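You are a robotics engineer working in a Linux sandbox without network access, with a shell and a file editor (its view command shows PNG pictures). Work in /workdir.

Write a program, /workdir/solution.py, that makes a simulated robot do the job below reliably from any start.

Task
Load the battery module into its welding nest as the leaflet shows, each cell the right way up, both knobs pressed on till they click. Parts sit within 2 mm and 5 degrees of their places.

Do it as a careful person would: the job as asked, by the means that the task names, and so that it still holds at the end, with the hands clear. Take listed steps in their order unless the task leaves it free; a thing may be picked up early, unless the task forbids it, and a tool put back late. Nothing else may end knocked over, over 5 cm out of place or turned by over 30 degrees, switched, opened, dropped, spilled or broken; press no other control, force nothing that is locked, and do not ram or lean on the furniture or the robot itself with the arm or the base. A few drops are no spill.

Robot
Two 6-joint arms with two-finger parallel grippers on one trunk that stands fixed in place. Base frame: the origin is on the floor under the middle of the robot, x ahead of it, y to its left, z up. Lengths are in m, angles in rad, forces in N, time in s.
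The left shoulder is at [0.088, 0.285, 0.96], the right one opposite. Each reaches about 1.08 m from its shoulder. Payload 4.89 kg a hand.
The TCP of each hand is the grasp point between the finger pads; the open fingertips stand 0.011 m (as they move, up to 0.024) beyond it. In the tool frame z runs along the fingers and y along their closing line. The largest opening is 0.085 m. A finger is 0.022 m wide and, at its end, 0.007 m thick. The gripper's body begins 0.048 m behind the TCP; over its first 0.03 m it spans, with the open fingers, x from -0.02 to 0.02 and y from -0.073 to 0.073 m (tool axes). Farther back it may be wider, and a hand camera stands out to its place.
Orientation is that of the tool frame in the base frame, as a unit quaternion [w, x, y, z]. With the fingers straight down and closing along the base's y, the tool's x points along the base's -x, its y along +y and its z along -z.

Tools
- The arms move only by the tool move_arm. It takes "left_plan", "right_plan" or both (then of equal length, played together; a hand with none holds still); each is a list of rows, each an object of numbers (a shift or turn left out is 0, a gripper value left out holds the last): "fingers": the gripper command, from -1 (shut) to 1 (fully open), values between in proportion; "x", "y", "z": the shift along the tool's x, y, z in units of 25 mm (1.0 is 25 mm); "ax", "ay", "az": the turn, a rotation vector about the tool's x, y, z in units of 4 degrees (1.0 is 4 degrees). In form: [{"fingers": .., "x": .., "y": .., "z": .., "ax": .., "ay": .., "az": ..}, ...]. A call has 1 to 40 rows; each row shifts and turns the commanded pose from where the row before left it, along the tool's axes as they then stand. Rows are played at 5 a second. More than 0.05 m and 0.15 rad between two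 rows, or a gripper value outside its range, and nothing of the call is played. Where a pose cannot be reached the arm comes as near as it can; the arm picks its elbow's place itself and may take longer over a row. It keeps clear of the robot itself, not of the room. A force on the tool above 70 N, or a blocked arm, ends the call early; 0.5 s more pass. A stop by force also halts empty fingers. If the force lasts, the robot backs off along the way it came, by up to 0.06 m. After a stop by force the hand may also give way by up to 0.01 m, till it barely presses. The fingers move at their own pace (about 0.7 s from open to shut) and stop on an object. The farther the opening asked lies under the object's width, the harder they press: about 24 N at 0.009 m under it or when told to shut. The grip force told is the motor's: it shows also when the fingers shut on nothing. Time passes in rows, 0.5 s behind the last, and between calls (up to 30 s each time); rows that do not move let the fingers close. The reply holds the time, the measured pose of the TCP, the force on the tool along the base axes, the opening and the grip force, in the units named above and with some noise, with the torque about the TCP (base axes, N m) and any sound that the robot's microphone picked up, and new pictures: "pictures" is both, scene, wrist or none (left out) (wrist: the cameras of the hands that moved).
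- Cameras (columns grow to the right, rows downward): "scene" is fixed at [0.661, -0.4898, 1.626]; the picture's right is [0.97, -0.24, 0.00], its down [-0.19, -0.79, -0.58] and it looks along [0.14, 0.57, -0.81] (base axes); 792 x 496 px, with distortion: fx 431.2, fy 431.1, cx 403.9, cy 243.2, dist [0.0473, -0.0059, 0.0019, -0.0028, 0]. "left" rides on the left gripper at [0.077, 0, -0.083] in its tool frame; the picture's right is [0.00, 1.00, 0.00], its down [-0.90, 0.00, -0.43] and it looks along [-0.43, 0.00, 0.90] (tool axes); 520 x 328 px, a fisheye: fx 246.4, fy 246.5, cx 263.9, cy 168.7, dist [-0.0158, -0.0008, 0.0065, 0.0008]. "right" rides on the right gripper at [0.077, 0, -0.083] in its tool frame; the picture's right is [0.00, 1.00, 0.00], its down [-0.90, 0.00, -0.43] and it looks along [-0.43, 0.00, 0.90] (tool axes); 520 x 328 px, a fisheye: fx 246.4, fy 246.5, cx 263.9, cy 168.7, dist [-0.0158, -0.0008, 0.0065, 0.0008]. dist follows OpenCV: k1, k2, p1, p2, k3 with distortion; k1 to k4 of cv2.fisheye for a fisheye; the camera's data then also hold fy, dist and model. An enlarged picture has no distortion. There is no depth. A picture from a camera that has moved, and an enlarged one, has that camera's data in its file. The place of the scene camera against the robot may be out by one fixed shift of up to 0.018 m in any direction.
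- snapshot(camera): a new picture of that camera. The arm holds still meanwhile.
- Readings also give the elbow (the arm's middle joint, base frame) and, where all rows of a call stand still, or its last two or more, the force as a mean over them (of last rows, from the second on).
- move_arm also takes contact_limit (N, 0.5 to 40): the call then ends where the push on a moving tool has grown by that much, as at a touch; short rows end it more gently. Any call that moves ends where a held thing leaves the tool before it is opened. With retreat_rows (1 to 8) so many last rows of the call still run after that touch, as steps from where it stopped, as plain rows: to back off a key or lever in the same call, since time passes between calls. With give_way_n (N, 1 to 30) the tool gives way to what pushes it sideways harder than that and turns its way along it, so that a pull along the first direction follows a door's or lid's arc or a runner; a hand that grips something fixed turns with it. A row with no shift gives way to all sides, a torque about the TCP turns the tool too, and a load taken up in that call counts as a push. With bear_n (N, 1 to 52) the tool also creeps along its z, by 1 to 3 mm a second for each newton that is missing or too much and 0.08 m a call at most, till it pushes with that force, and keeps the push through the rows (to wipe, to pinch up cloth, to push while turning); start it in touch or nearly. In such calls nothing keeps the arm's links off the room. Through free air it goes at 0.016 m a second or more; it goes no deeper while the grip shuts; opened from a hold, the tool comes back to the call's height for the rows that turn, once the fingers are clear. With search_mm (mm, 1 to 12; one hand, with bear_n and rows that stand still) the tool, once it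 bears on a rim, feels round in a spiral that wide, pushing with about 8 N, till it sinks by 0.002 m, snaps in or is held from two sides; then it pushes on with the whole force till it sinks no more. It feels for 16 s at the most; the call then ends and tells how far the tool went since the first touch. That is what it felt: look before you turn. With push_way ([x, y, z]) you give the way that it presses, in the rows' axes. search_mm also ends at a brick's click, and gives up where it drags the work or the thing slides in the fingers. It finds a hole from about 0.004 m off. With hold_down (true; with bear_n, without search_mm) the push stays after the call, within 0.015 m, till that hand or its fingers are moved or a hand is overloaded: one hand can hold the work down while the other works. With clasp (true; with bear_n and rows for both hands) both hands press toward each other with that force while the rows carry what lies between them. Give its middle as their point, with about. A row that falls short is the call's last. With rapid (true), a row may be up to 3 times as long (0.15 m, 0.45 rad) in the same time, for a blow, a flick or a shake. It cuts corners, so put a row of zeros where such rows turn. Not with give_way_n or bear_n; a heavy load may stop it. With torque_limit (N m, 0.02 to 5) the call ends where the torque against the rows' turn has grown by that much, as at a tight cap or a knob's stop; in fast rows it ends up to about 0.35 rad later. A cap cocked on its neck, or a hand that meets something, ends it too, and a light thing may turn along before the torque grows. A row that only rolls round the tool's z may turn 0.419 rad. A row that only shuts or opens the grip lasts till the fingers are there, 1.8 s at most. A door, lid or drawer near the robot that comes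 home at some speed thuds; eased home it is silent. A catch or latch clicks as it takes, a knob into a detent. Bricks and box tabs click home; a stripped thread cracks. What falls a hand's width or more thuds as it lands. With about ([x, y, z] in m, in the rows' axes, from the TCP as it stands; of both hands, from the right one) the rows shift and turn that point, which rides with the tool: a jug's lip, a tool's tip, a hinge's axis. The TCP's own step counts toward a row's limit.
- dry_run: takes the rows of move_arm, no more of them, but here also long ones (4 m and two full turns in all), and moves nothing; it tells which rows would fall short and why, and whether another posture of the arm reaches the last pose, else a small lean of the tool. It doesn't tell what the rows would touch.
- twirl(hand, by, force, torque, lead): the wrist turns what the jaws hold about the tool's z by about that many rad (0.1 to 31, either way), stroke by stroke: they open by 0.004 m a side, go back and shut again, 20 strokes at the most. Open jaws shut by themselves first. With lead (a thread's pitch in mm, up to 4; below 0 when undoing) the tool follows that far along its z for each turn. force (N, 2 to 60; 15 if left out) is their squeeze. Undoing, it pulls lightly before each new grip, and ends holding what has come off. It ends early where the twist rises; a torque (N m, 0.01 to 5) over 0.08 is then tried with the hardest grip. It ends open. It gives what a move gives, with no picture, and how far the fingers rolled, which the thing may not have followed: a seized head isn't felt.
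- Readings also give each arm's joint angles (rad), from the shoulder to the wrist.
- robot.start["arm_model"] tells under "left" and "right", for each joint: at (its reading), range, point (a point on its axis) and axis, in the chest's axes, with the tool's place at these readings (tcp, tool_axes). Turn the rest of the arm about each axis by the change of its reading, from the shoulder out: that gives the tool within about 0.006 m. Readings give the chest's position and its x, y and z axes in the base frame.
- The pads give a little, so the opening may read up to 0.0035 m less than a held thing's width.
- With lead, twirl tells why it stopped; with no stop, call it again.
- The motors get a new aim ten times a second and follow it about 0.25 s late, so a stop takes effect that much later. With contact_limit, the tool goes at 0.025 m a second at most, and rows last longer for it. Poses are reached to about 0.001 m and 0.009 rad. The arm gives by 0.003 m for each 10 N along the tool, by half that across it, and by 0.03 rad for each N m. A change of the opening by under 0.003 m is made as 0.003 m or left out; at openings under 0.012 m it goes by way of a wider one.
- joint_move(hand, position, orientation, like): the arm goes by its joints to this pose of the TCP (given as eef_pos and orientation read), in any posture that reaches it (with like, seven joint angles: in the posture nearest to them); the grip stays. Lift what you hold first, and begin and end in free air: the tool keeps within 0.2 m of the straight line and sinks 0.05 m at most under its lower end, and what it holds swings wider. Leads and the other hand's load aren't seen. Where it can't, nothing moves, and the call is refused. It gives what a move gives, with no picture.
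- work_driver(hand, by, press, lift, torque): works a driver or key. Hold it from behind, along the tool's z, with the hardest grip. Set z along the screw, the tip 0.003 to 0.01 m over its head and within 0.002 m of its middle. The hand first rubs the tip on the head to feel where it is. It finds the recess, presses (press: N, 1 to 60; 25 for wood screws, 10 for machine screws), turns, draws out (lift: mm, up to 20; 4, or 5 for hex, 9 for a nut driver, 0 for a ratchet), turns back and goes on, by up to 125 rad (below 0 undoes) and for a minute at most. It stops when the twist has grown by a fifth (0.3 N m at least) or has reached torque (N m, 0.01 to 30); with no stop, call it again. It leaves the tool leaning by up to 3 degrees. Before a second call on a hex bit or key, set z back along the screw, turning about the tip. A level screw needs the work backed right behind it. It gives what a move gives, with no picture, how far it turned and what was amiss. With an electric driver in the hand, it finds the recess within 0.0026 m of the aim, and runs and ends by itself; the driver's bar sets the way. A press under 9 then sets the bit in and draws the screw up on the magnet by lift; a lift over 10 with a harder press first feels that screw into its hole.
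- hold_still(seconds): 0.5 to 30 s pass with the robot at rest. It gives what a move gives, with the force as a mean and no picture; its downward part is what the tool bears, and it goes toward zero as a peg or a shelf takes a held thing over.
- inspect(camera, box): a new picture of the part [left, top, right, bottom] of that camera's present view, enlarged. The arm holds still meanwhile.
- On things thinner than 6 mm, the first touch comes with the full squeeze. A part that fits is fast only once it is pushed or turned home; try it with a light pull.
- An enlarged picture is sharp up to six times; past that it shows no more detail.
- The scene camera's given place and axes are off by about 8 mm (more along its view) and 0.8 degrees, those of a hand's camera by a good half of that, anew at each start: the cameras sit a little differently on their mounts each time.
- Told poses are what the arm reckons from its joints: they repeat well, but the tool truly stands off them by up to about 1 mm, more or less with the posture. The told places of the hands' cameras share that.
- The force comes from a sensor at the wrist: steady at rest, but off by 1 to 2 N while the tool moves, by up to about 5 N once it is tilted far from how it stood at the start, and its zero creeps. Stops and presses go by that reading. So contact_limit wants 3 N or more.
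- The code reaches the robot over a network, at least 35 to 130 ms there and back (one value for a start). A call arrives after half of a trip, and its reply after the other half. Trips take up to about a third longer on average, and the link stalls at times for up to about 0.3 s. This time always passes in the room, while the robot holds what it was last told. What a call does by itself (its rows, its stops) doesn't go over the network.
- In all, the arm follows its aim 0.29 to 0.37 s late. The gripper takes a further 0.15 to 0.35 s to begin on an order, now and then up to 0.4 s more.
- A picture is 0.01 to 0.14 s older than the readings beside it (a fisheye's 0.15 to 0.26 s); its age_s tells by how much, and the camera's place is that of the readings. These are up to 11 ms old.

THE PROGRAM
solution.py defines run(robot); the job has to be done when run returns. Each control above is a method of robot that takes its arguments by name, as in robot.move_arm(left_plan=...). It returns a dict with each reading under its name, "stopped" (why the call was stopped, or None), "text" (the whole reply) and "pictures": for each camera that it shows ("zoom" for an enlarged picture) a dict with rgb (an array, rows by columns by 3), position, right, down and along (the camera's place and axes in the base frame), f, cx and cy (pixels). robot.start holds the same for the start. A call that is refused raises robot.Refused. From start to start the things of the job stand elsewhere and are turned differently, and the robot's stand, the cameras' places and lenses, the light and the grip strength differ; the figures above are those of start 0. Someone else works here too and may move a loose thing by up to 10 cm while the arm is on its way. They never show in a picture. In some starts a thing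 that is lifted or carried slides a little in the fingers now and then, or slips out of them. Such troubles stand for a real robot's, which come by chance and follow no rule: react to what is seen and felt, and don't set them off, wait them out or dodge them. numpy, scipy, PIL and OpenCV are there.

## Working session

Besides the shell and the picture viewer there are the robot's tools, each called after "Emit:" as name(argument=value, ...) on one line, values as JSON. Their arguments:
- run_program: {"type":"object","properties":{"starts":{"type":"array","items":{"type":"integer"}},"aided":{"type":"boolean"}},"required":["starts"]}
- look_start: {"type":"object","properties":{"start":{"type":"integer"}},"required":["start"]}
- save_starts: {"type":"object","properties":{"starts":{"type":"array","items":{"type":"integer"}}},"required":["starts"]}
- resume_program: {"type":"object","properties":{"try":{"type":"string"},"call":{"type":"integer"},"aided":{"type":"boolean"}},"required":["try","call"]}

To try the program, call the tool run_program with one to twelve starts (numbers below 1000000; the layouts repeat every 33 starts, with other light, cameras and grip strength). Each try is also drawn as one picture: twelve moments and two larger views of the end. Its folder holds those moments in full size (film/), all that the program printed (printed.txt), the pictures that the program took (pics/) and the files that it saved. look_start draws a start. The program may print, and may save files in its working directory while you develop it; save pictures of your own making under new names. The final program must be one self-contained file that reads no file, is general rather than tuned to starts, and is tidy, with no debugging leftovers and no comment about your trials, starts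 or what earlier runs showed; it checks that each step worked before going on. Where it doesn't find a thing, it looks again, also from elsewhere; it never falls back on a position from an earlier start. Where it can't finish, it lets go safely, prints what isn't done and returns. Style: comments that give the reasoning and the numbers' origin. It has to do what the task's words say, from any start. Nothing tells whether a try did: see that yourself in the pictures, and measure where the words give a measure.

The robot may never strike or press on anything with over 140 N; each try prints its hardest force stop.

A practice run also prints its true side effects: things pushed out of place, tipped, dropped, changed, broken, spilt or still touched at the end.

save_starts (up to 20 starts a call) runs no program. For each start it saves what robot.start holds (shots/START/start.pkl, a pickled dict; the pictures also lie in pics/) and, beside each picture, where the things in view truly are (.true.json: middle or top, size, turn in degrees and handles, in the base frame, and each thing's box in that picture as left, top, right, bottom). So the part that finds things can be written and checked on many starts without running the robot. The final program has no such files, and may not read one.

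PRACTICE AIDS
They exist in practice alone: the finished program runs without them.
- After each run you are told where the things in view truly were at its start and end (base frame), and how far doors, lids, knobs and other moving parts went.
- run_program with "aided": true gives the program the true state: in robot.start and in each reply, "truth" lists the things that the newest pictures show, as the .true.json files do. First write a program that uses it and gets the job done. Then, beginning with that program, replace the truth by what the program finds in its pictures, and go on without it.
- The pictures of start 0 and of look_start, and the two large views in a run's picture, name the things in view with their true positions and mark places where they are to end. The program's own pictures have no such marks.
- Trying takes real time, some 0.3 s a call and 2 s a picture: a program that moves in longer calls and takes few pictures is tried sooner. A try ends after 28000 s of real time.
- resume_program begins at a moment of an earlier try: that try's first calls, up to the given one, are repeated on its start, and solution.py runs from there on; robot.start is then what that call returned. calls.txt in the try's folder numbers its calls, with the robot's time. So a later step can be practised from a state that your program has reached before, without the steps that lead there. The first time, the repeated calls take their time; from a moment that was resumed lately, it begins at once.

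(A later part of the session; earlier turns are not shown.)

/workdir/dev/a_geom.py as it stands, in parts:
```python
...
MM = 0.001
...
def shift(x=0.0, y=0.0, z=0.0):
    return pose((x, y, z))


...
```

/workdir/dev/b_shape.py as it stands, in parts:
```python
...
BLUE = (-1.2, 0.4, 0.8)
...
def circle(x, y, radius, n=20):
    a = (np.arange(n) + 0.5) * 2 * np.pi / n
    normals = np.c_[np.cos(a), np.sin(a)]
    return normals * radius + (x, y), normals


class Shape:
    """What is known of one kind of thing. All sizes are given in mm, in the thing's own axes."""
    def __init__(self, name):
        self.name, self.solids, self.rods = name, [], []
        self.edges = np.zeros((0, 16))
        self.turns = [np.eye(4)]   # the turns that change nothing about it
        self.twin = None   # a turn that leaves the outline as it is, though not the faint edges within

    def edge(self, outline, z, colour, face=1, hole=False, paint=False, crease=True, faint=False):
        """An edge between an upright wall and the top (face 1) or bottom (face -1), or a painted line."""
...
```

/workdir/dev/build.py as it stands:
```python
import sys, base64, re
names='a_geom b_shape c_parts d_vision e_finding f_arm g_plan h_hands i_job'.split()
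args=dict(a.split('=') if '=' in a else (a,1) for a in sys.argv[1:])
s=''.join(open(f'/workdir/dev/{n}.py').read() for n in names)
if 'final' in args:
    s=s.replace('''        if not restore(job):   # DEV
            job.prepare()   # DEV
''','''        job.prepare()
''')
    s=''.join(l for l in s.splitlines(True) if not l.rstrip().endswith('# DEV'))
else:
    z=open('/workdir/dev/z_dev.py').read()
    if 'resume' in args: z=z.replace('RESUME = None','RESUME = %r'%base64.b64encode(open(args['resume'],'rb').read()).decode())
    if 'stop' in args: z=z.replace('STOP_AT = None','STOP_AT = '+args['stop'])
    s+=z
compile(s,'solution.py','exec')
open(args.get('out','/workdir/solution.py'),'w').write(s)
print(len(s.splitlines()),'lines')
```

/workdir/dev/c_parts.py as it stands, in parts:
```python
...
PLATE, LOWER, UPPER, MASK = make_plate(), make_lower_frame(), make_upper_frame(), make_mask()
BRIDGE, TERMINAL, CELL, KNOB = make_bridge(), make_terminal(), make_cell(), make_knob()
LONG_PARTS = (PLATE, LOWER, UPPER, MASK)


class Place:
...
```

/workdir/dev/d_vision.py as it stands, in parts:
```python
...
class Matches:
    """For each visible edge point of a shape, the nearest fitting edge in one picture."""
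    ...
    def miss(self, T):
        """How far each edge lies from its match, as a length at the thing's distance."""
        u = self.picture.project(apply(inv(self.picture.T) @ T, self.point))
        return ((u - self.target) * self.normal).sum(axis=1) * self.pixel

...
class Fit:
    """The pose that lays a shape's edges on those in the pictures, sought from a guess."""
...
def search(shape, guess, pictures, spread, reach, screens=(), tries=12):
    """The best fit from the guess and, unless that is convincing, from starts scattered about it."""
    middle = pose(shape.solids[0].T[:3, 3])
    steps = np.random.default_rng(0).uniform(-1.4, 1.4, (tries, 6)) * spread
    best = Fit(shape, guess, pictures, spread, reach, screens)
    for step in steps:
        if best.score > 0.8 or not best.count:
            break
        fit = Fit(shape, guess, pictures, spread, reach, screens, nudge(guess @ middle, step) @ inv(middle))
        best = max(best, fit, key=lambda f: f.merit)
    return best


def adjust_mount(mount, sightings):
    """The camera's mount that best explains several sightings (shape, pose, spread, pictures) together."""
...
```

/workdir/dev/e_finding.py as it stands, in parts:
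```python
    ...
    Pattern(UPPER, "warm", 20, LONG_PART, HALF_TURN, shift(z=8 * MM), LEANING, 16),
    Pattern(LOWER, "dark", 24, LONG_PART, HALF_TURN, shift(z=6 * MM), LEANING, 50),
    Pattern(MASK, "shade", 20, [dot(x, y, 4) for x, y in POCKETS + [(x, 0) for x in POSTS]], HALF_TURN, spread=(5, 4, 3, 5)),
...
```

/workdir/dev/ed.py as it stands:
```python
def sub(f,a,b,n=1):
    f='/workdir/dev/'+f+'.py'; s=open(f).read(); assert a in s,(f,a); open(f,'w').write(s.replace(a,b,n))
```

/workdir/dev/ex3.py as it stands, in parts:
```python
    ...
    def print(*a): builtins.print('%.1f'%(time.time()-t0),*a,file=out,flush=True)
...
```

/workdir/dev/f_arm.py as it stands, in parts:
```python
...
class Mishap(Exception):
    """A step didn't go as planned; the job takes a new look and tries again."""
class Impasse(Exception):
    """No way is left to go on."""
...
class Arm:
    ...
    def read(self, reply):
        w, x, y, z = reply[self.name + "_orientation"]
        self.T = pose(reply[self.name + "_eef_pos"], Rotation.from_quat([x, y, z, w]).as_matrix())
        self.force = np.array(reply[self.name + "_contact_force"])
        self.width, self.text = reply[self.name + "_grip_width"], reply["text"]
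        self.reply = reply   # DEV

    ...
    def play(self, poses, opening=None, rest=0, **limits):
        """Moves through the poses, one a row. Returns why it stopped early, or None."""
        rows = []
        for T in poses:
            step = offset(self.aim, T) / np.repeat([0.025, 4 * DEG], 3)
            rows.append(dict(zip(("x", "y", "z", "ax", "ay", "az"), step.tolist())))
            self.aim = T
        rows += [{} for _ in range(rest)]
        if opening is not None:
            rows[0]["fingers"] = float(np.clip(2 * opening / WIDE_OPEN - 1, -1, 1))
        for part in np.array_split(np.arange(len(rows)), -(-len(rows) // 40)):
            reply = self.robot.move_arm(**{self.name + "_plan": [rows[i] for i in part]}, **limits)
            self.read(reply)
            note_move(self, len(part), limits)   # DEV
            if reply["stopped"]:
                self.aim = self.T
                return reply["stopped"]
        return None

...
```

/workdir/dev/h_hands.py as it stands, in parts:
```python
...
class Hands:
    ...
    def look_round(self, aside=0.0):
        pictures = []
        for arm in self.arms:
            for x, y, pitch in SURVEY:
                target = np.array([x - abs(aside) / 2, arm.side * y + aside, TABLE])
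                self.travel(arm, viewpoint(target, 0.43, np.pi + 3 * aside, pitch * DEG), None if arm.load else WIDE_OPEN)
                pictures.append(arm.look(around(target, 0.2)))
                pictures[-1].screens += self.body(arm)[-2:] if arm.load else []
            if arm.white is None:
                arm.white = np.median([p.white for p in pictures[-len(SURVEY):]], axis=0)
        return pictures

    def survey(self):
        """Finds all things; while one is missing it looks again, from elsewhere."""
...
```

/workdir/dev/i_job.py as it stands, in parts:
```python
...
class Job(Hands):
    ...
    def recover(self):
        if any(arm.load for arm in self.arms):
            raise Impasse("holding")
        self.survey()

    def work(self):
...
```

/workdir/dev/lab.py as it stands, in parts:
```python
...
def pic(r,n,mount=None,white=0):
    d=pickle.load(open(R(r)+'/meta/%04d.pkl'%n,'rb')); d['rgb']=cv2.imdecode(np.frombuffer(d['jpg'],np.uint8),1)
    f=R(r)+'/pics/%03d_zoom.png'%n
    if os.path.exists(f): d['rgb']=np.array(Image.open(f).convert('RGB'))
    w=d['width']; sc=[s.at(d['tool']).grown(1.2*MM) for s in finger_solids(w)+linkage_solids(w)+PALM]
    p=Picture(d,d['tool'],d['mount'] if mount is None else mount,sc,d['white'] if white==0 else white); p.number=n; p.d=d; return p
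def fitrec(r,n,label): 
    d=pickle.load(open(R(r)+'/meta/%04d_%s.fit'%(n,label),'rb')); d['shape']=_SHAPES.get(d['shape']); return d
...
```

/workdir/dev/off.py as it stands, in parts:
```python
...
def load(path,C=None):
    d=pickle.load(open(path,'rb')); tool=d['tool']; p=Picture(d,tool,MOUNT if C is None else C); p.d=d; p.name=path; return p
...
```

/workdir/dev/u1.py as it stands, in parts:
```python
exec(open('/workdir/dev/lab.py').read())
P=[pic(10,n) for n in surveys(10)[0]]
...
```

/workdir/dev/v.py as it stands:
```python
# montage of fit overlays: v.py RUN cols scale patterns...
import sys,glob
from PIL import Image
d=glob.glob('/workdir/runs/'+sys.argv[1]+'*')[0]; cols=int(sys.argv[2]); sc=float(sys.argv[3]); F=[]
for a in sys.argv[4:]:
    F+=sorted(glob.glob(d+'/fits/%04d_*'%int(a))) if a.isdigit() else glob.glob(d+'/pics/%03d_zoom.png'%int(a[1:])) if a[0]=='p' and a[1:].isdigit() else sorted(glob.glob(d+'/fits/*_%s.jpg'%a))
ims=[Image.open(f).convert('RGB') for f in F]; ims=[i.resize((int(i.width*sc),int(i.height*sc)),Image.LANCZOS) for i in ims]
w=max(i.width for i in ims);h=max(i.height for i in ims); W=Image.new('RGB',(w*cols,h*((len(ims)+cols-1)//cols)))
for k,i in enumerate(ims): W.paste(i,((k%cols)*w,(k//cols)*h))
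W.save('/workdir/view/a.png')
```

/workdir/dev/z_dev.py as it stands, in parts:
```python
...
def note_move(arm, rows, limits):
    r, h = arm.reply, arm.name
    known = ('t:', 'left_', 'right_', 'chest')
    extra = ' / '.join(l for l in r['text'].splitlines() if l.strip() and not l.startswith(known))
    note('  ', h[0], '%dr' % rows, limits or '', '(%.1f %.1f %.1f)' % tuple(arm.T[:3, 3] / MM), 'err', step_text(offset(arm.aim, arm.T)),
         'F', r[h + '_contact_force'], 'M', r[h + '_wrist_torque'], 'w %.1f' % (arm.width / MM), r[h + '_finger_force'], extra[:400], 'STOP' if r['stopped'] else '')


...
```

View /workdir/view/a.png

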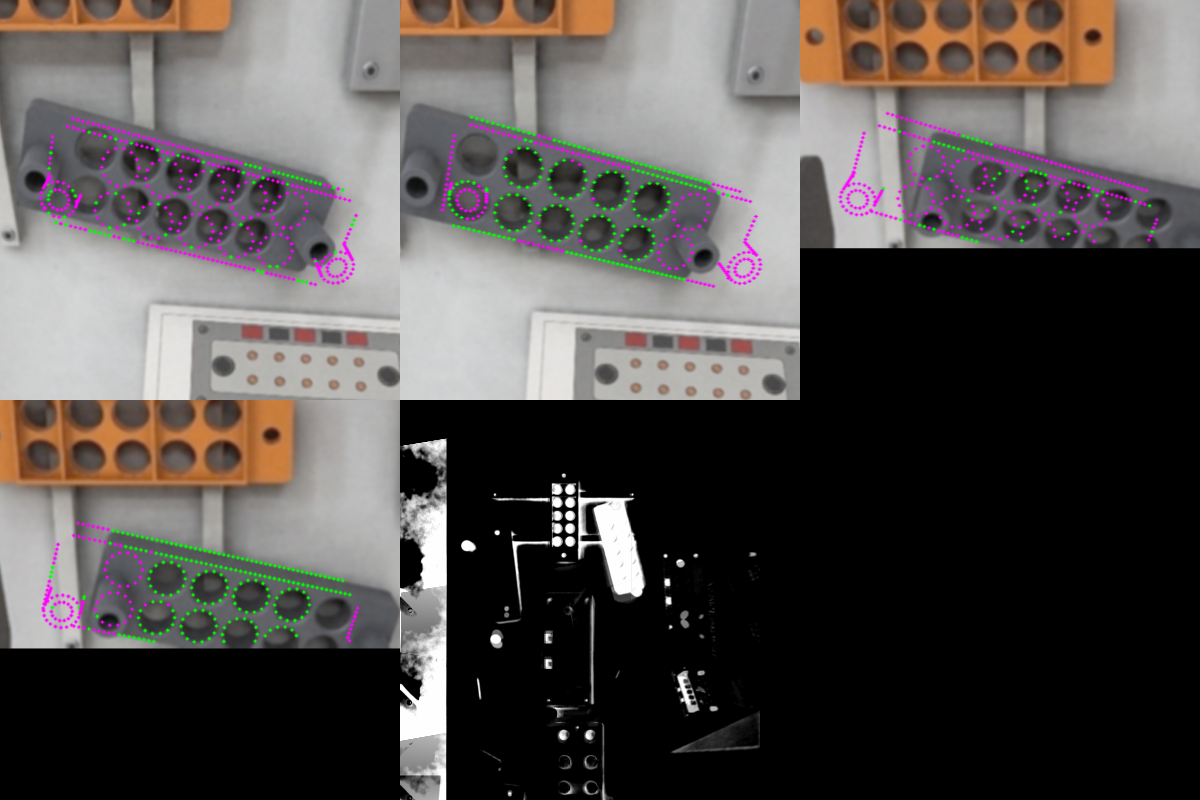

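```bash
cd /workdir; export OPENBLAS_NUM_THREADS=1; python3 - <<'E'
exec(open('dev/ed.py').read())
sub('d_vision','''        best = max(best, fit, key=lambda f: f.merit)
    return best
''','''        best = max(best, fit, key=lambda f: f.merit)
    # A row of like holes also fits, though less well, one hole along.
    shifted = [best.T @ shift(x) for x in (shape.pitch, -shape.pitch) if x and best.score < 0.8]
    return max([best] + [Fit(shape, T, pictures, spread, reach, screens) for T in shifted], key=lambda f: f.merit)
''')
sub('b_shape','''        self.twin = None ''','''        self.pitch = 0.0   # of its row of holes, if it has one
        self.twin = None ''')
sub('c_parts','''LONG_PARTS = (PLATE, LOWER, UPPER, MASK)
''','''LONG_PARTS = (PLATE, LOWER, UPPER, MASK)
LOWER.pitch = UPPER.pitch = MASK.pitch = 26 * MM
''')
sub('e_finding','LEANING, 50),','LEANING, 30),')
sub('z_dev',"known = ('t:', 'left_', 'right_', 'chest')","known = ('t:', 'left_', 'right_', 'chest', 'left joints', 'right joints')")
sub('f_arm','''            if reply["stopped"]:
                self.aim = self.T
''','''            if self.load and ("left the tool" in (reply["stopped"] or "") or self.width < self.grip.width - 4.5 * MM):
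                name, self.aim = self.load.shape.name, self.T
                self.load.state, self.load = "loose", None
                raise Mishap(f"the {name} slipped out of the fingers")
            if reply["stopped"]:
                self.aim = self.T
''')
sub('i_job','''        if any(arm.load for arm in self.arms):
            raise Impasse("holding")
        self.survey()
''','''        for arm in self.arms:
            if arm.load:
                raise Impasse("holding")
        self.survey()
''')
E
python3 dev/build.py stop=4
```

```text
1898 lines
```

Emit:
run_program(starts=[20])

```text
start 20: the program ran to its end; ended at 230 s after 103 calls; force stops 0; side effects: none; picture: runs/011_start20/film.png
truly, at the start (base frame, m): insulating plate middle [0.703, -0.397, 0.748], turned -97.0 degrees; lower cell frame middle [0.937, -0.444, 0.777], turned 74.0 degrees; upper cell frame middle [0.826, -0.51, 0.758], turned -90.0 degrees; battery cell middle [0.798, 0.216, 0.775], turned 169.0 degrees; battery cell middle [0.874, 0.189, 0.775], turned 13.0 degrees; battery cell middle [0.828, 0.087, 0.775], turned -90.0 degrees; battery cell middle [0.918, 0.074, 0.775], turned 154.0 degrees; battery cell middle [0.828, 0.035, 0.775], turned -90.0 degrees; battery cell middle [0.882, 0.035, 0.775], turned -90.0 degrees; battery cell middle [0.828, -0.017, 0.775], turned -90.0 degrees; battery cell middle [0.882, -0.017, 0.775], turned -90.0 degrees; battery cell middle [0.802, -0.113, 0.775], turned 2.0 degrees; battery cell middle [0.893, -0.112, 0.775], turned 65.0 degrees; bridge bus bar middle [0.649, -0.165, 0.746], turned 173.0 degrees; bridge bus bar middle [0.676, -0.022, 0.746], turned -61.0 degrees; terminal bus bar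 middle [0.926, -0.202, 0.746], turned 25.0 degrees
truly, at the end (base frame, m): insulating plate middle [0.835, -0.24, 0.757], turned -90.0 degrees; lower cell frame middle [0.835, -0.24, 0.788], turned 90.0 degrees; upper cell frame middle [0.826, -0.51, 0.758], turned -90.0 degrees; battery cell middle [0.848, -0.214, 0.794], turned 56.0 degrees; battery cell middle [0.874, 0.189, 0.775], turned 13.0 degrees; battery cell middle [0.828, 0.087, 0.775], turned -90.0 degrees; battery cell middle [0.918, 0.074, 0.775], turned 154.0 degrees; battery cell middle [0.828, 0.035, 0.775], turned -90.0 degrees; battery cell middle [0.882, 0.035, 0.775], turned -90.0 degrees; battery cell middle [0.828, -0.017, 0.775], turned -90.0 degrees; battery cell middle [0.882, -0.017, 0.775], turned -90.0 degrees; battery cell middle [0.848, -0.188, 0.794], turned 2.0 degrees; battery cell middle [0.893, -0.112, 0.775], turned 65.0 degrees; bridge bus bar middle [0.649, -0.165, 0.746], turned 173.0 degrees; bridge bus bar middle [0.676, -0.022, 0.746], turned -61.0 degrees; terminal bus bar middle [0.926, -0.202, 0.746], turned 25.0 degrees
dev stop
```

```bash
cd /workdir; sed -n '/checkpoint/,$p' runs/011_start20/log.txt | cut -c1-215; python3 dev/v.py 011 4 0.7 sight load stack seated offer
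```

```text
  67 c37 t69 === checkpoint insulating plate
  71 c38 t73    r 5r  (835.3 -247.8 901.6) err [0.4 -0.3 -1.1 | -0.18 -0.10 0.22] F [0.0, 0.4, -0.7] M [-0.07, 0.02, 0.01] w 85.1 0.1  
  72 c39 t73 fit stack stack score 0.91 merit 0.87 n 309 moved [-0.1 -0.1 0.1 | -0.00 -0.00 -0.03] err [0.2 0.1 0.4 | 0.05 0.05 0.08] (834.9 -239.9 755.8) yaw -90.0 tilt 0.0 pics [39]
  72 c39 t73 fetch insulating plate (702.7 -398.2 746.2) yaw -97.1 tilt 3.7 right G(8 0 22) pitch 14 heading -97 open 68 gap 0.0 cost 0.84+0.31
  73 c40 t76    r 11r  (701.9 -398.8 856.3) err [0.2 0.3 -0.1 | 0.07 0.04 -0.04] F [-0.1, 0.9, -0.4] M [-0.12, -0.02, 0.03] w 68.1 0.1  
  74 c41 t76 fit sight insulating plate score 1.00 merit 1.00 n 161 moved [-0.8 0.0 0.1 | 0.24 0.15 0.08] err [0.2 0.1 0.5 | 1.41 0.43 0.09] (702.8 -397.4 746.2) yaw -97.1 tilt 3.6 pics [41]
  77 c42 t81    r 23r {'contact_limit': 4} (701.9 -402.5 769.3) err [-0.8 0.1 -1.2 | -0.20 0.18 0.08] F [-0.3, 0.6, -0.9] M [-0.12, -0.01, 0.03] w 68.1 0.0  
  79 c43 t83    r 1r  (701.6 -403.4 769.6) err [0.1 0.3 -1.3 | 0.02 -0.06 0.19] F [-1.0, 0.7, 1.6] M [-0.13, -0.07, 0.04] w 55.9 28.9  
  81 c44 t86    r 8r  (701.8 -397.6 856.5) err [-0.4 0.1 -0.6 | -0.13 0.11 0.17] F [-0.2, 0.8, -1.5] M [-0.13, -0.01, 0.01] w 55.9 27.5  
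  81 c44 t86 put insulating plate right G(8 0 22) pitch 10 heading -90 open 68 gap 2.0 cost 0.84+1.54
  84 c45 t89    r 11r  (835.6 -246.8 900.8) err [-0.7 -0.6 -0.5 | 0.06 0.14 0.24] F [-0.4, 0.3, -0.8] M [-0.04, -0.04, 0.01] w 55.9 28.2  
  85 c46 t89 fit load insulating plate score 1.00 merit 0.75 n 91 moved [0.4 -0.0 -1.5 | -0.01 -0.30 0.05] err [0.2 0.1 0.6 | 0.49 0.64 0.14] (835.6 -239.6 877.6) yaw -90.2 tilt 0.4 pics [46]
  87 c47 t90    r 5r {'contact_limit': 4} (835.4 -247.0 891.7) err [-0.1 -0.5 -0.8 | 0.24 -0.05 0.17] F [-0.2, 0.7, -1.0] M [-0.11, -0.01, 0.01] w 55.9 28.7  
  96 c48 t98    r 36r {'contact_limit': 8} (834.9 -247.5 781.4) err [0.2 -0.4 -1.3 | 0.00 -0.26 0.14] F [0.7, 0.4, -0.8] M [-0.1, 0.01, 0.07] w 55.9 27.5  
  96 c48 t98 height 2.5 gap 2.0 off [0.2 0.0 0.0 | -0.24 -0.21 -0.03]
  98 c49 t100    r 1r  (834.9 -247.5 781.4) err [0.2 -0.4 -1.3 | 0.00 -0.26 0.14] F [-0.2, 0.1, -0.2] M [-0.01, -0.02, 0.03] w 62.3 0.0  
  99 c50 t103    r 8r  (834.1 -247.0 901.9) err [-0.3 0.4 -1.3 | 0.00 -0.26 0.14] F [-0.2, 0.8, -0.8] M [-0.14, -0.03, 0.01] w 62.3 0.1  
 100 c51 t103 fit seated insulating plate score 0.92 merit 0.88 n 148 moved [0.1 -0.4 -0.8 | -0.07 0.05 0.06] err [0.3 0.1 0.6 | 1.19 0.52 0.10] (834.5 -240.0 755.0) yaw -90.0 tilt 0.1 pics [51]
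 100 c51 t103 === checkpoint lower cell frame
 101 c52 t105    r 2r  (835.0 -247.2 904.5) err [-0.2 0.0 -1.1 | 0.24 -0.02 0.09] F [0.2, 0.3, -1.0] M [-0.07, 0.05, 0.0] w 85.1 0.0  
 103 c53 t105 fit stack stack score 0.87 merit 0.85 n 465 moved [-0.2 -0.0 -0.3 | 0.00 0.00 0.08] err [0.1 0.1 0.4 | 0.05 0.05 0.07] (835.0 -239.8 755.4) yaw -89.9 tilt 0.0 pics [53]
 103 c53 t105 fetch lower cell frame (937.9 -446.9 748.3) yaw -105.5 tilt 5.1 right G(8 0 25) pitch 5 heading 75 open 68 gap 0.0 cost 0.24+0.73
 107 c54 t111    r 26r  (938.6 -430.2 862.0) err [-0.6 -0.4 -1.5 | -0.21 -0.05 -0.11] F [-0.6, 0.1, 0.7] M [-0.01, -0.07, -0.03] w 68.3 0.0  
 109 c55 t111 fit sight lower cell frame score 0.74 merit 0.70 n 333 moved [0.3 -0.8 1.1 | -0.05 -0.19 -0.03] err [0.2 0.2 0.4 | 0.37 0.34 0.09] (937.0 -446.9 749.4) yaw -105.5 tilt 5.2 pics [55]
 113 c56 t117    r 23r {'contact_limit': 4} (938.7 -438.2 774.9) err [-0.8 0.1 -1.6 | -0.18 0.05 -0.15] F [-0.2, -0.2, -0.1] M [0.02, -0.02, -0.02] w 68.3 0.0  
 115 c57 t119    r 1r  (938.7 -438.2 774.9) err [-0.8 0.1 -1.6 | -0.18 0.05 -0.15] F [-0.2, -0.3, 0.2] M [0.16, -0.03, -0.01] w 55.9 28.4  
 118 c58 t121    r 8r  (937.8 -430.1 862.5) err [-0.8 -0.4 -1.8 | -0.25 0.14 -0.15] F [-0.4, 0.0, -2.2] M [0.03, -0.07, -0.03] w 55.9 29.1  
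 118 c58 t121 put lower cell frame right G(8 0 25) pitch 10 heading 90 open 68 gap 0.0 cost 0.24+0.17
 122 c59 t124    r 12r  (834.8 -232.7 905.4) err [-0.0 -0.2 -1.9 | -0.09 -0.19 0.06] F [0.1, -0.5, -1.3] M [0.09, 0.02, -0.01] w 55.9 28.5  
 124 c60 t124 fit load lower cell frame score 0.60 merit 0.45 n 214 moved [1.1 0.0 -1.7 | 0.05 0.26 -0.19] err [0.2 0.2 0.3 | 0.34 0.42 0.15] (834.8 -239.3 879.0) yaw 89.7 tilt 0.4 pics [60]
 126 c61 t127    r 5r {'contact_limit': 4} (834.8 -233.9 895.5) err [-0.2 -0.1 -1.6 | -0.13 -0.04 -0.15] F [0.4, -0.4, -0.8] M [0.04, 0.05, 0.0] w 55.9 28.3  
 132 c62 t132    r 21r {'contact_limit': 8} (835.1 -234.0 838.1) err [9.1 -0.1 -56.0 | -0.05 0.00 0.04] F [0.7, -0.7, -0.9] M [0.02, 0.05, 0.05] w 55.9 28.6  
 138 c63 t136    r 20r {'contact_limit': 8} (835.4 -234.2 786.0) err [-0.4 0.3 -4.8 | -0.29 0.08 0.01] F [-1.1, 0.5, 3.6] M [-0.13, -0.14, 0.06] w 55.9 29.5  
 138 c63 t136 height 0.1 gap 0.0 off [-0.8 0.5 -0.1 | -0.16 0.12 0.17]
 140 c64 t138    r 1r  (835.3 -234.2 785.9) err [-0.4 0.2 -4.7 | -0.45 0.08 0.00] F [0.3, -0.3, 0.2] M [0.03, 0.04, 0.0] w 62.8 0.1  
 141 c65 t140    r 7r  (835.0 -234.7 902.0) err [-1.4 -0.1 -1.9 | 0.11 -0.15 0.13] F [-0.1, -0.7, -0.3] M [0.12, -0.03, -0.03] w 62.8 0.1  
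 142 c66 t140 fit seated lower cell frame score 0.86 merit 0.82 n 336 moved [-0.4 -0.3 -0.4 | -0.06 -0.18 -0.24] err [0.2 0.2 0.5 | 0.48 0.38 0.10] (835.3 -240.3 759.1) yaw 89.8 tilt 0.2 pics [66]
 142 c66 t140 === checkpoint cell 1 of the back row
 142 c66 t140 fetch battery cell (801.9 -113.6 740.0) yaw 0.0 tilt 0.2 right G(0 0 81) pitch -0 heading 105 open 33 gap 0.0 cost 0.00+0.08
 143 c67 t142    r 4r  (801.8 -114.7 910.7) err [-1.3 -0.3 -1.6 | -0.17 -0.03 0.05] F [0.0, 0.1, -0.4] M [-0.02, 0.0, -0.02] w 32.9 0.1  
 144 c68 t142 fit sight battery cell score 0.96 merit 0.96 n 118 moved [0.9 -0.4 0.2 | 0.13 0.02 -0.00] err [0.2 0.3 0.6 | 0.22 0.17 4.00] (802.8 -113.9 740.2) yaw 0.0 tilt 0.1 pics [68]
 147 c69 t148    r 24r {'contact_limit': 4} (802.8 -115.1 823.3) err [-1.2 -0.1 -2.0 | -0.16 -0.17 0.14] F [0.1, 0.1, 0.1] M [-0.01, 0.01, 0.0] w 32.9 0.0  
 149 c70 t149    r 1r  (802.9 -115.2 822.4) err [-1.3 -0.0 -1.1 | -0.16 -0.17 0.14] F [-0.2, 0.1, 0.2] M [0.0, -0.05, 0.0] w 20.7 29.0  
 150 c71 t152    r 8r  (802.3 -115.1 910.5) err [-1.0 -0.6 -1.4 | -0.16 -0.17 0.14] F [-0.4, 0.3, -0.8] M [-0.04, -0.06, -0.02] w 20.7 29.1  
 150 c71 t152 put cell 1 of the back row right G(0 0 81) pitch 0 heading 105 open 33 gap 0.0 cost 0.00+0.05
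 152 c72 t154    r 8r  (847.7 -189.5 961.4) err [-1.4 -0.7 -1.6 | -0.00 -0.00 0.04] F [0.1, 0.0, -0.7] M [0.02, 0.02, 0.01] w 20.7 29.2  
 153 c73 t154 fit load battery cell score 0.99 merit 0.88 n 93 moved [2.2 0.4 -0.1 | 0.26 0.25 0.00] err [0.5 0.2 1.2 | 0.25 0.57 0.50] (846.8 -187.5 880.2) yaw 105.0 tilt 0.4 pics [73]
 153 c73 t154 fit stack stack score 0.91 merit 0.63 n 418 moved [0.0 0.3 -0.1 | 0.01 0.00 0.06] err [0.2 0.1 0.4 | 0.05 0.05 0.08] (835.3 -240.0 755.7) yaw -89.9 tilt 0.0 pics [73]
 157 c74 t159    r 19r {'contact_limit': 4} (849.1 -192.8 871.1) err [-2.3 -0.4 -1.2 | 0.27 -0.25 0.10] F [-0.1, 0.2, -1.0] M [-0.02, 0.01, -0.01] w 20.7 28.7  
 159 c75 t159 fit load battery cell score 1.00 merit 0.80 n 76 moved [0.0 0.0 0.1 | 0.09 -0.00 -0.00] err [0.6 0.2 1.2 | 0.26 0.61 0.50] (848.1 -190.7 790.0) yaw 105.0 tilt 0.4 pics [75]
 159 c75 t159 fit stack stack score 0.88 merit 0.57 n 352 moved [0.1 0.4 -0.0 | 0.01 0.00 0.09] err [0.2 0.1 0.3 | 0.05 0.05 0.08] (835.4 -240.1 755.7) yaw -89.9 tilt 0.0 pics [75]
 160 c76 t160    r 3r {'contact_limit': 4} (849.0 -192.7 867.5) err [-2.0 -0.5 -1.7 | 0.35 -0.25 0.12] F [0.3, 0.2, -0.1] M [-0.01, 0.04, 0.01] w 20.7 28.6  
 170 c77 t165    r 22r {'contact_limit': 8} (849.1 -190.6 841.5) err [-1.9 -0.3 -5.4 | 0.41 -0.14 0.25] F [-1.3, 0.4, 5.7] M [-0.1, 0.04, 0.0] w 20.7 28.5  
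 170 c77 t165 height 0.7 gap 0.0 off [0.0 0.2 0.0 | 0.06 0.12 0.12]
 173 c78 t167    r 1r  (849.1 -190.7 841.6) err [-2.0 -0.3 -5.5 | 0.41 -0.14 0.25] F [-0.1, 0.4, 0.0] M [-0.06, -0.01, 0.0] w 28.1 0.0  
 174 c79 t169    r 7r  (848.6 -190.4 956.0) err [-1.6 -0.7 -1.6 | 0.18 -0.25 0.25] F [0.0, 0.3, -0.5] M [-0.04, 0.0, -0.01] w 28.1 0.0  
 176 c80 t169 fit seated battery cell score 0.94 merit 0.78 n 82 moved [0.1 -0.2 0.8 | -0.11 0.19 0.00] err [0.8 0.3 1.9 | 0.29 0.84 1.50] (848.6 -187.9 760.5) yaw 105.1 tilt 0.2 pics [80]
 176 c80 t169 === checkpoint cell 2 of the back row
 177 c80 t169 fetch battery cell (797.9 215.5 740.0) yaw -0.0 tilt 0.3 left G(0 0 81) pitch 0 heading 150 open 33 gap 0.0 cost 0.00+0.29
 179 c81 t173    r 13r  (519.6 -450.3 1082.0) err [0.4 -0.3 -2.0 | 0.23 0.11 0.23] F [0.6, 0.1, -0.3] M [0.0, 0.08, -0.01] w 28.1 0.0  
 180 c82 t176    l 12r  (797.5 214.2 909.7) err [-0.1 -1.0 -0.6 | 0.03 -0.07 0.02] F [-0.7, 0.6, 0.5] M [-0.06, -0.09, -0.01] w 32.4 0.0  
 181 c83 t176 fit sight battery cell score 0.97 merit 0.97 n 118 moved [-0.6 1.1 0.0 | -0.08 0.02 0.00] err [0.2 0.2 0.6 | 0.18 0.20 4.00] (797.3 216.6 740.0) yaw 0.0 tilt 0.2 pics [83]
 185 c84 t181    l 23r {'contact_limit': 4} (797.1 215.7 821.5) err [-0.2 -0.7 -0.4 | -0.05 -0.04 0.02] F [-0.9, 0.5, 0.0] M [-0.06, -0.12, 0.0] w 32.4 0.0  
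 186 c85 t183    l 1r  (797.1 215.7 821.6) err [-0.2 -0.7 -0.5 | -0.05 -0.04 0.02] F [-0.7, 0.4, 1.0] M [-0.06, -0.1, 0.0] w 21.2 28.6  
 188 c86 t185    l 8r  (797.0 215.5 909.7) err [-0.2 -0.9 -0.6 | -0.05 -0.04 0.02] F [-0.6, 0.1, -1.1] M [-0.01, -0.07, -0.01] w 21.2 28.7  
 195 c87 t192    l 32r  (699.9 139.3 916.6) err [-0.4 -0.5 0.5 | -0.08 -0.21 -0.03] F [2.2, 4.3, 5.8] M [0.99, -0.14, -0.2] w 21.2 28.6  
 199 c88 t196    r 14r  (700.9 19.8 986.3) err [-0.6 -0.6 -1.7 | 0.34 -0.19 0.13] F [1.1, -5.1, 1.3] M [0.19, 0.01, 0.09] w 38.9 0.0  
 200 c89 t196 fit offer battery cell score 0.91 merit 0.91 n 98 moved [0.6 0.5 -1.4 | 0.19 -0.43 -0.00] err [0.7 0.1 1.2 | 0.22 0.42 3.00] (699.3 68.6 958.0) yaw -153.9 tilt 119.8 pics [89]
 203 c90 t199    r 12r {'contact_limit': 4} (700.1 57.7 965.3) err [-1.3 -0.0 -2.0 | 0.06 0.21 0.15] F [0.5, -4.9, 1.4] M [0.16, -0.02, 0.0] w 38.9 0.0  
 205 c91 t201    r 1r  (700.1 57.7 965.3) err [-1.3 -0.0 -2.0 | 0.06 0.21 0.15] F [0.7, -4.6, 1.7] M [0.15, -0.02, -0.11] w 20.7 27.8  
 207 c92 t202    l 1r  (699.9 139.3 916.6) err [-0.4 -0.5 0.5 | -0.00 -0.13 -0.06] F [2.3, 4.0, 6.1] M [0.9, -0.14, -0.21] w 38.9 0.0  
 210 c93 t203    l 3r  (699.9 178.4 894.8) err [-0.1 0.1 0.8 | -0.04 -0.06 0.01] F [2.3, 3.9, 6.5] M [0.94, -0.13, -0.21] w 38.9 0.0  
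 210 c93 t203 put cell 2 of the back row right G(0 -0 -11) pitch -0 heading -90 open 33 gap 0.0 cost 0.00+0.43
 217 c94 t210    l 29r  (520.0 450.3 1080.5) err [0.0 0.3 -0.5 | 0.00 -0.11 -0.00] F [-0.5, -0.1, -0.2] M [0.04, -0.08, -0.02] w 38.9 0.0  
 221 c95 t215    r 19r  (848.4 -216.3 961.7) err [2.3 -0.4 -2.3 | 0.00 0.16 -0.01] F [-0.2, 0.0, -0.2] M [0.0, -0.03, -0.02] w 20.7 28.8  
 223 c96 t215 fit load battery cell score 0.94 merit 0.79 n 69 moved [1.7 0.1 1.6 | -0.08 -0.34 -0.00] err [1.3 0.3 1.4 | 0.30 0.76 0.50] (848.3 -218.1 949.0) yaw -90.0 tilt 179.8 pics [96]
 223 c96 t215 fit stack stack score 0.88 merit 0.51 n 287 moved [0.4 -0.4 0.0 | -0.00 -0.00 -0.01] err [0.2 0.1 0.5 | 0.05 0.05 0.14] (834.6 -240.4 755.7) yaw -90.0 tilt 0.0 pics [96]
 227 c97 t219    r 19r {'contact_limit': 4} (848.7 -214.1 873.3) err [1.5 -1.0 -1.9 | -0.07 -0.18 -0.02] F [-0.2, 0.3, -0.6] M [-0.02, -0.03, 0.01] w 20.7 28.8  
 228 c98 t219 fit load battery cell score 0.94 merit 0.79 n 69 moved [0.0 -0.0 -0.1 | -0.02 0.04 0.00] err [1.3 0.3 1.4 | 0.29 0.75 0.50] (848.6 -215.9 860.7) yaw -90.0 tilt 179.8 pics [98]
 228 c98 t219 fit stack stack score 0.89 merit 0.47 n 241 moved [-0.0 -0.2 0.1 | -0.00 -0.00 0.03] err [0.2 0.1 0.4 | 0.05 0.05 0.12] (834.8 -240.0 755.8) yaw -90.0 tilt 0.0 pics [98]
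 229 c99 t221    r 3r {'contact_limit': 4} (848.9 -214.2 869.3) err [2.1 -1.1 -1.9 | -0.09 -0.14 0.02] F [0.4, 0.3, -0.6] M [-0.04, 0.05, 0.0] w 20.7 29.0  
 237 c100 t226    r 22r {'contact_limit': 8} (848.0 -212.1 842.5) err [2.0 -1.2 -5.0 | -0.10 0.13 0.05] F [-0.7, 0.0, 5.1] M [-0.03, 0.12, 0.0] w 20.7 28.4  
 237 c100 t226 height 0.1 gap 0.0 off [-0.1 -0.2 -0.0 | -0.01 0.27 0.02]
 240 c101 t228    r 1r  (848.0 -212.0 842.5) err [1.9 -1.2 -5.0 | -0.10 0.13 0.05] F [0.2, 0.2, -0.3] M [-0.02, 0.01, 0.01] w 28.1 0.0  
 241 c102 t230    r 7r  (847.8 -212.0 958.2) err [1.9 -1.0 -2.3 | -0.10 0.13 0.05] F [-0.5, 0.4, -0.6] M [-0.05, -0.09, 0.0] w 28.1 0.1  
 242 c103 t230 fit seated battery cell score 1.00 merit 0.81 n 64 moved [0.3 0.2 0.8 | -0.04 0.17 0.00] err [0.7 0.2 1.7 | 0.38 1.25 1.50] (847.6 -214.2 829.0) yaw -90.0 tilt 179.8 pics [103]
 242 c103 t230 === checkpoint cell 3 of the back row
 242 c103 t230 IMPASSE dev stop
```

View /workdir/view/a.png

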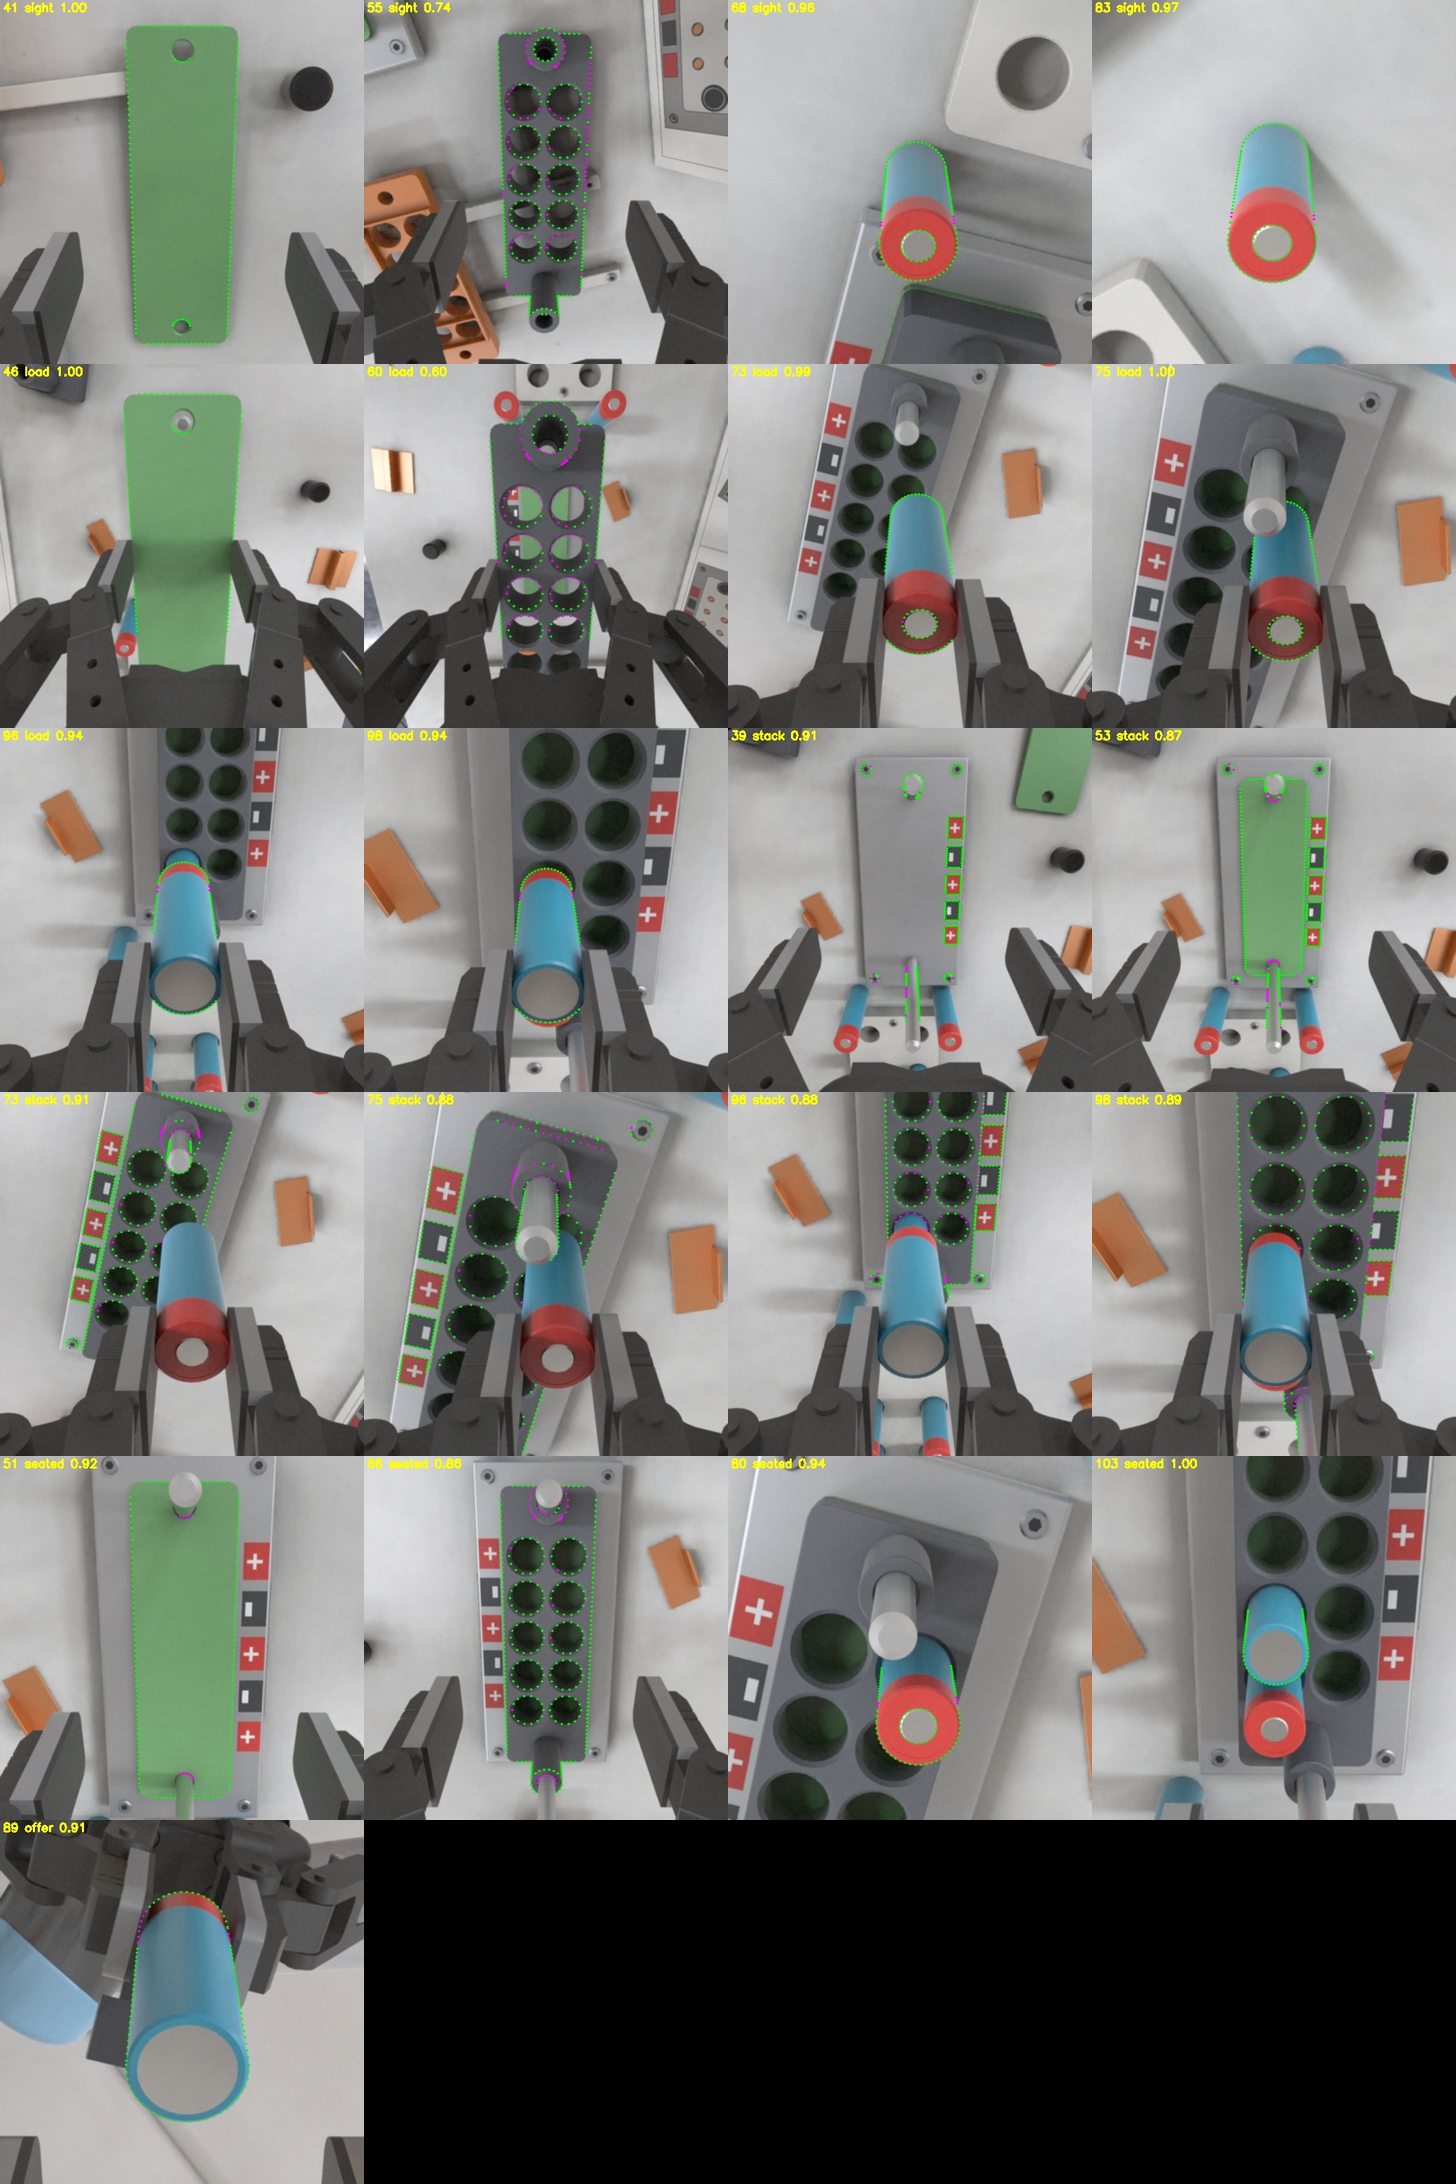

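```bash
cd /workdir; export OPENBLAS_NUM_THREADS=1; cat > dev/u2.py <<'E'
exec(open('/workdir/dev/lab.py').read())
for n,l in ((89,'offer'),(96,'load'),(103,'seated')):
    p=pic(11,n); T=fitrec(11,n,l)['T']; s=Shape('x'); s.solids=CELL.solids; s.edge(circle(0,0,8.8,24),0,BLUE,face=-1,hole=True,paint=True)
    m=Matches(p,s,T,1.5*MM); print(m.count,m.found.mean(),np.median(m.miss(T))/MM,np.round(m.miss(T)/MM,1))
E
python3 dev/u2.py; grep -n "aim" dev/[f-i]_*.py dev/z_dev.py dev/fake.py | cut -c1-170
```

```text
24 1.0 -0.22105785605788386 [-0.5 -0.5 -0.4 -0.4 -0.3 -0.3 -0.2 -0.1 -0.  -0.   0.   0.1  0.1  0.1  0.  -0.  -0.1 -0.2 -0.2 -0.3 -0.4 -0.4 -0.5 -0.5]
24 0.5833333333333334 0.7879967981483781 [-0.6 -0.1  0.6  0.6  1.4  1.7  1.4  1.8  1.4  1.4  1.4  1.6  1.8  1.6  1.8  1.  -0.1 -1.   0.1  0.5 -1.3 -0.5 -1.3 -1. ]
24 1.0 -0.21663119726582367 [-0.6 -0.6 -0.5 -0.5 -0.4 -0.3 -0.2 -0.1 -0.   0.1  0.1  0.2  0.2  0.2  0.2  0.1 -0.  -0.1 -0.2 -0.3 -0.4 -0.5 -0.5 -0.6]
dev/f_arm.py:39:        self.aim = self.T   # the commanded pose, from which the next rows count
dev/f_arm.py:50:        return self.model.joints(self.aim, slack=0.5)
dev/f_arm.py:56:            step = offset(self.aim, T) / np.repeat([0.025, 4 * DEG], 3)
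dev/f_arm.py:58:            self.aim = T
dev/f_arm.py:67:                name, self.aim = self.load.shape.name, self.T
dev/f_arm.py:71:                self.aim = self.T
dev/g_plan.py:187:    start = arm.aim
dev/h_hands.py:35:        if alone and apart(other.aim, other.home) > 0.01:
dev/h_hands.py:74:        """Views of the level nest from three sides fix both its pose and the camera's aim. Returns the pictures."""
dev/h_hands.py:152:        arm.feel(straight(arm.aim, stance.tool(stance.height()), 5 * MM)
dev/h_hands.py:155:            arm.move(straight(arm.aim, stance.tool(stance.rise)))
dev/h_hands.py:161:            arm.move(straight(arm.aim, stance.tool(stance.rise), 0.015))
dev/h_hands.py:166:        stance.arm.move(straight(stance.arm.aim, stance.tool(stance.rise), 0.012))
dev/h_hands.py:172:        arm.move(straight(arm.aim, pose(stance.up * (stance.rise - stance.height())) @ arm.aim, 0.02), rest=1)
dev/h_hands.py:187:        giver.move(straight(giver.aim, give.tool(give.rise), 0.02))
dev/i_job.py:114:            step = offset(arm.aim, pick.tool(pick.rise))
dev/i_job.py:150:                if arm.feel(straight(arm.aim, put.tool(above + 4 * MM), 5 * MM), TOUCH) and not attempt:
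dev/i_job.py:154:            arm.feel(straight(arm.aim, put.tool(above), 3 * MM), TOUCH)
dev/i_job.py:155:            # Friction leaves the joints up to 0.7 mm short of their aim; the way down makes up for that.
dev/i_job.py:156:            trim = inv(arm.T) @ arm.aim
dev/z_dev.py:58:    note('  ', h[0], '%dr' % rows, limits or '', '(%.1f %.1f %.1f)' % tuple(arm.T[:3, 3] / MM), 'err', step_text(offset(arm.aim, arm.T)),
dev/z_dev.py:92:                 arms=[dict(mount=a.mount, white=a.white, nest=a.nest, aim=a.aim) for a in job.arms],
dev/fake.py:13:    for a in j.arms: a.aim=a.T=a.home; a.nest=j.bench.nest
dev/fake.py:17:    for a in j.arms: a.T=a.aim
```

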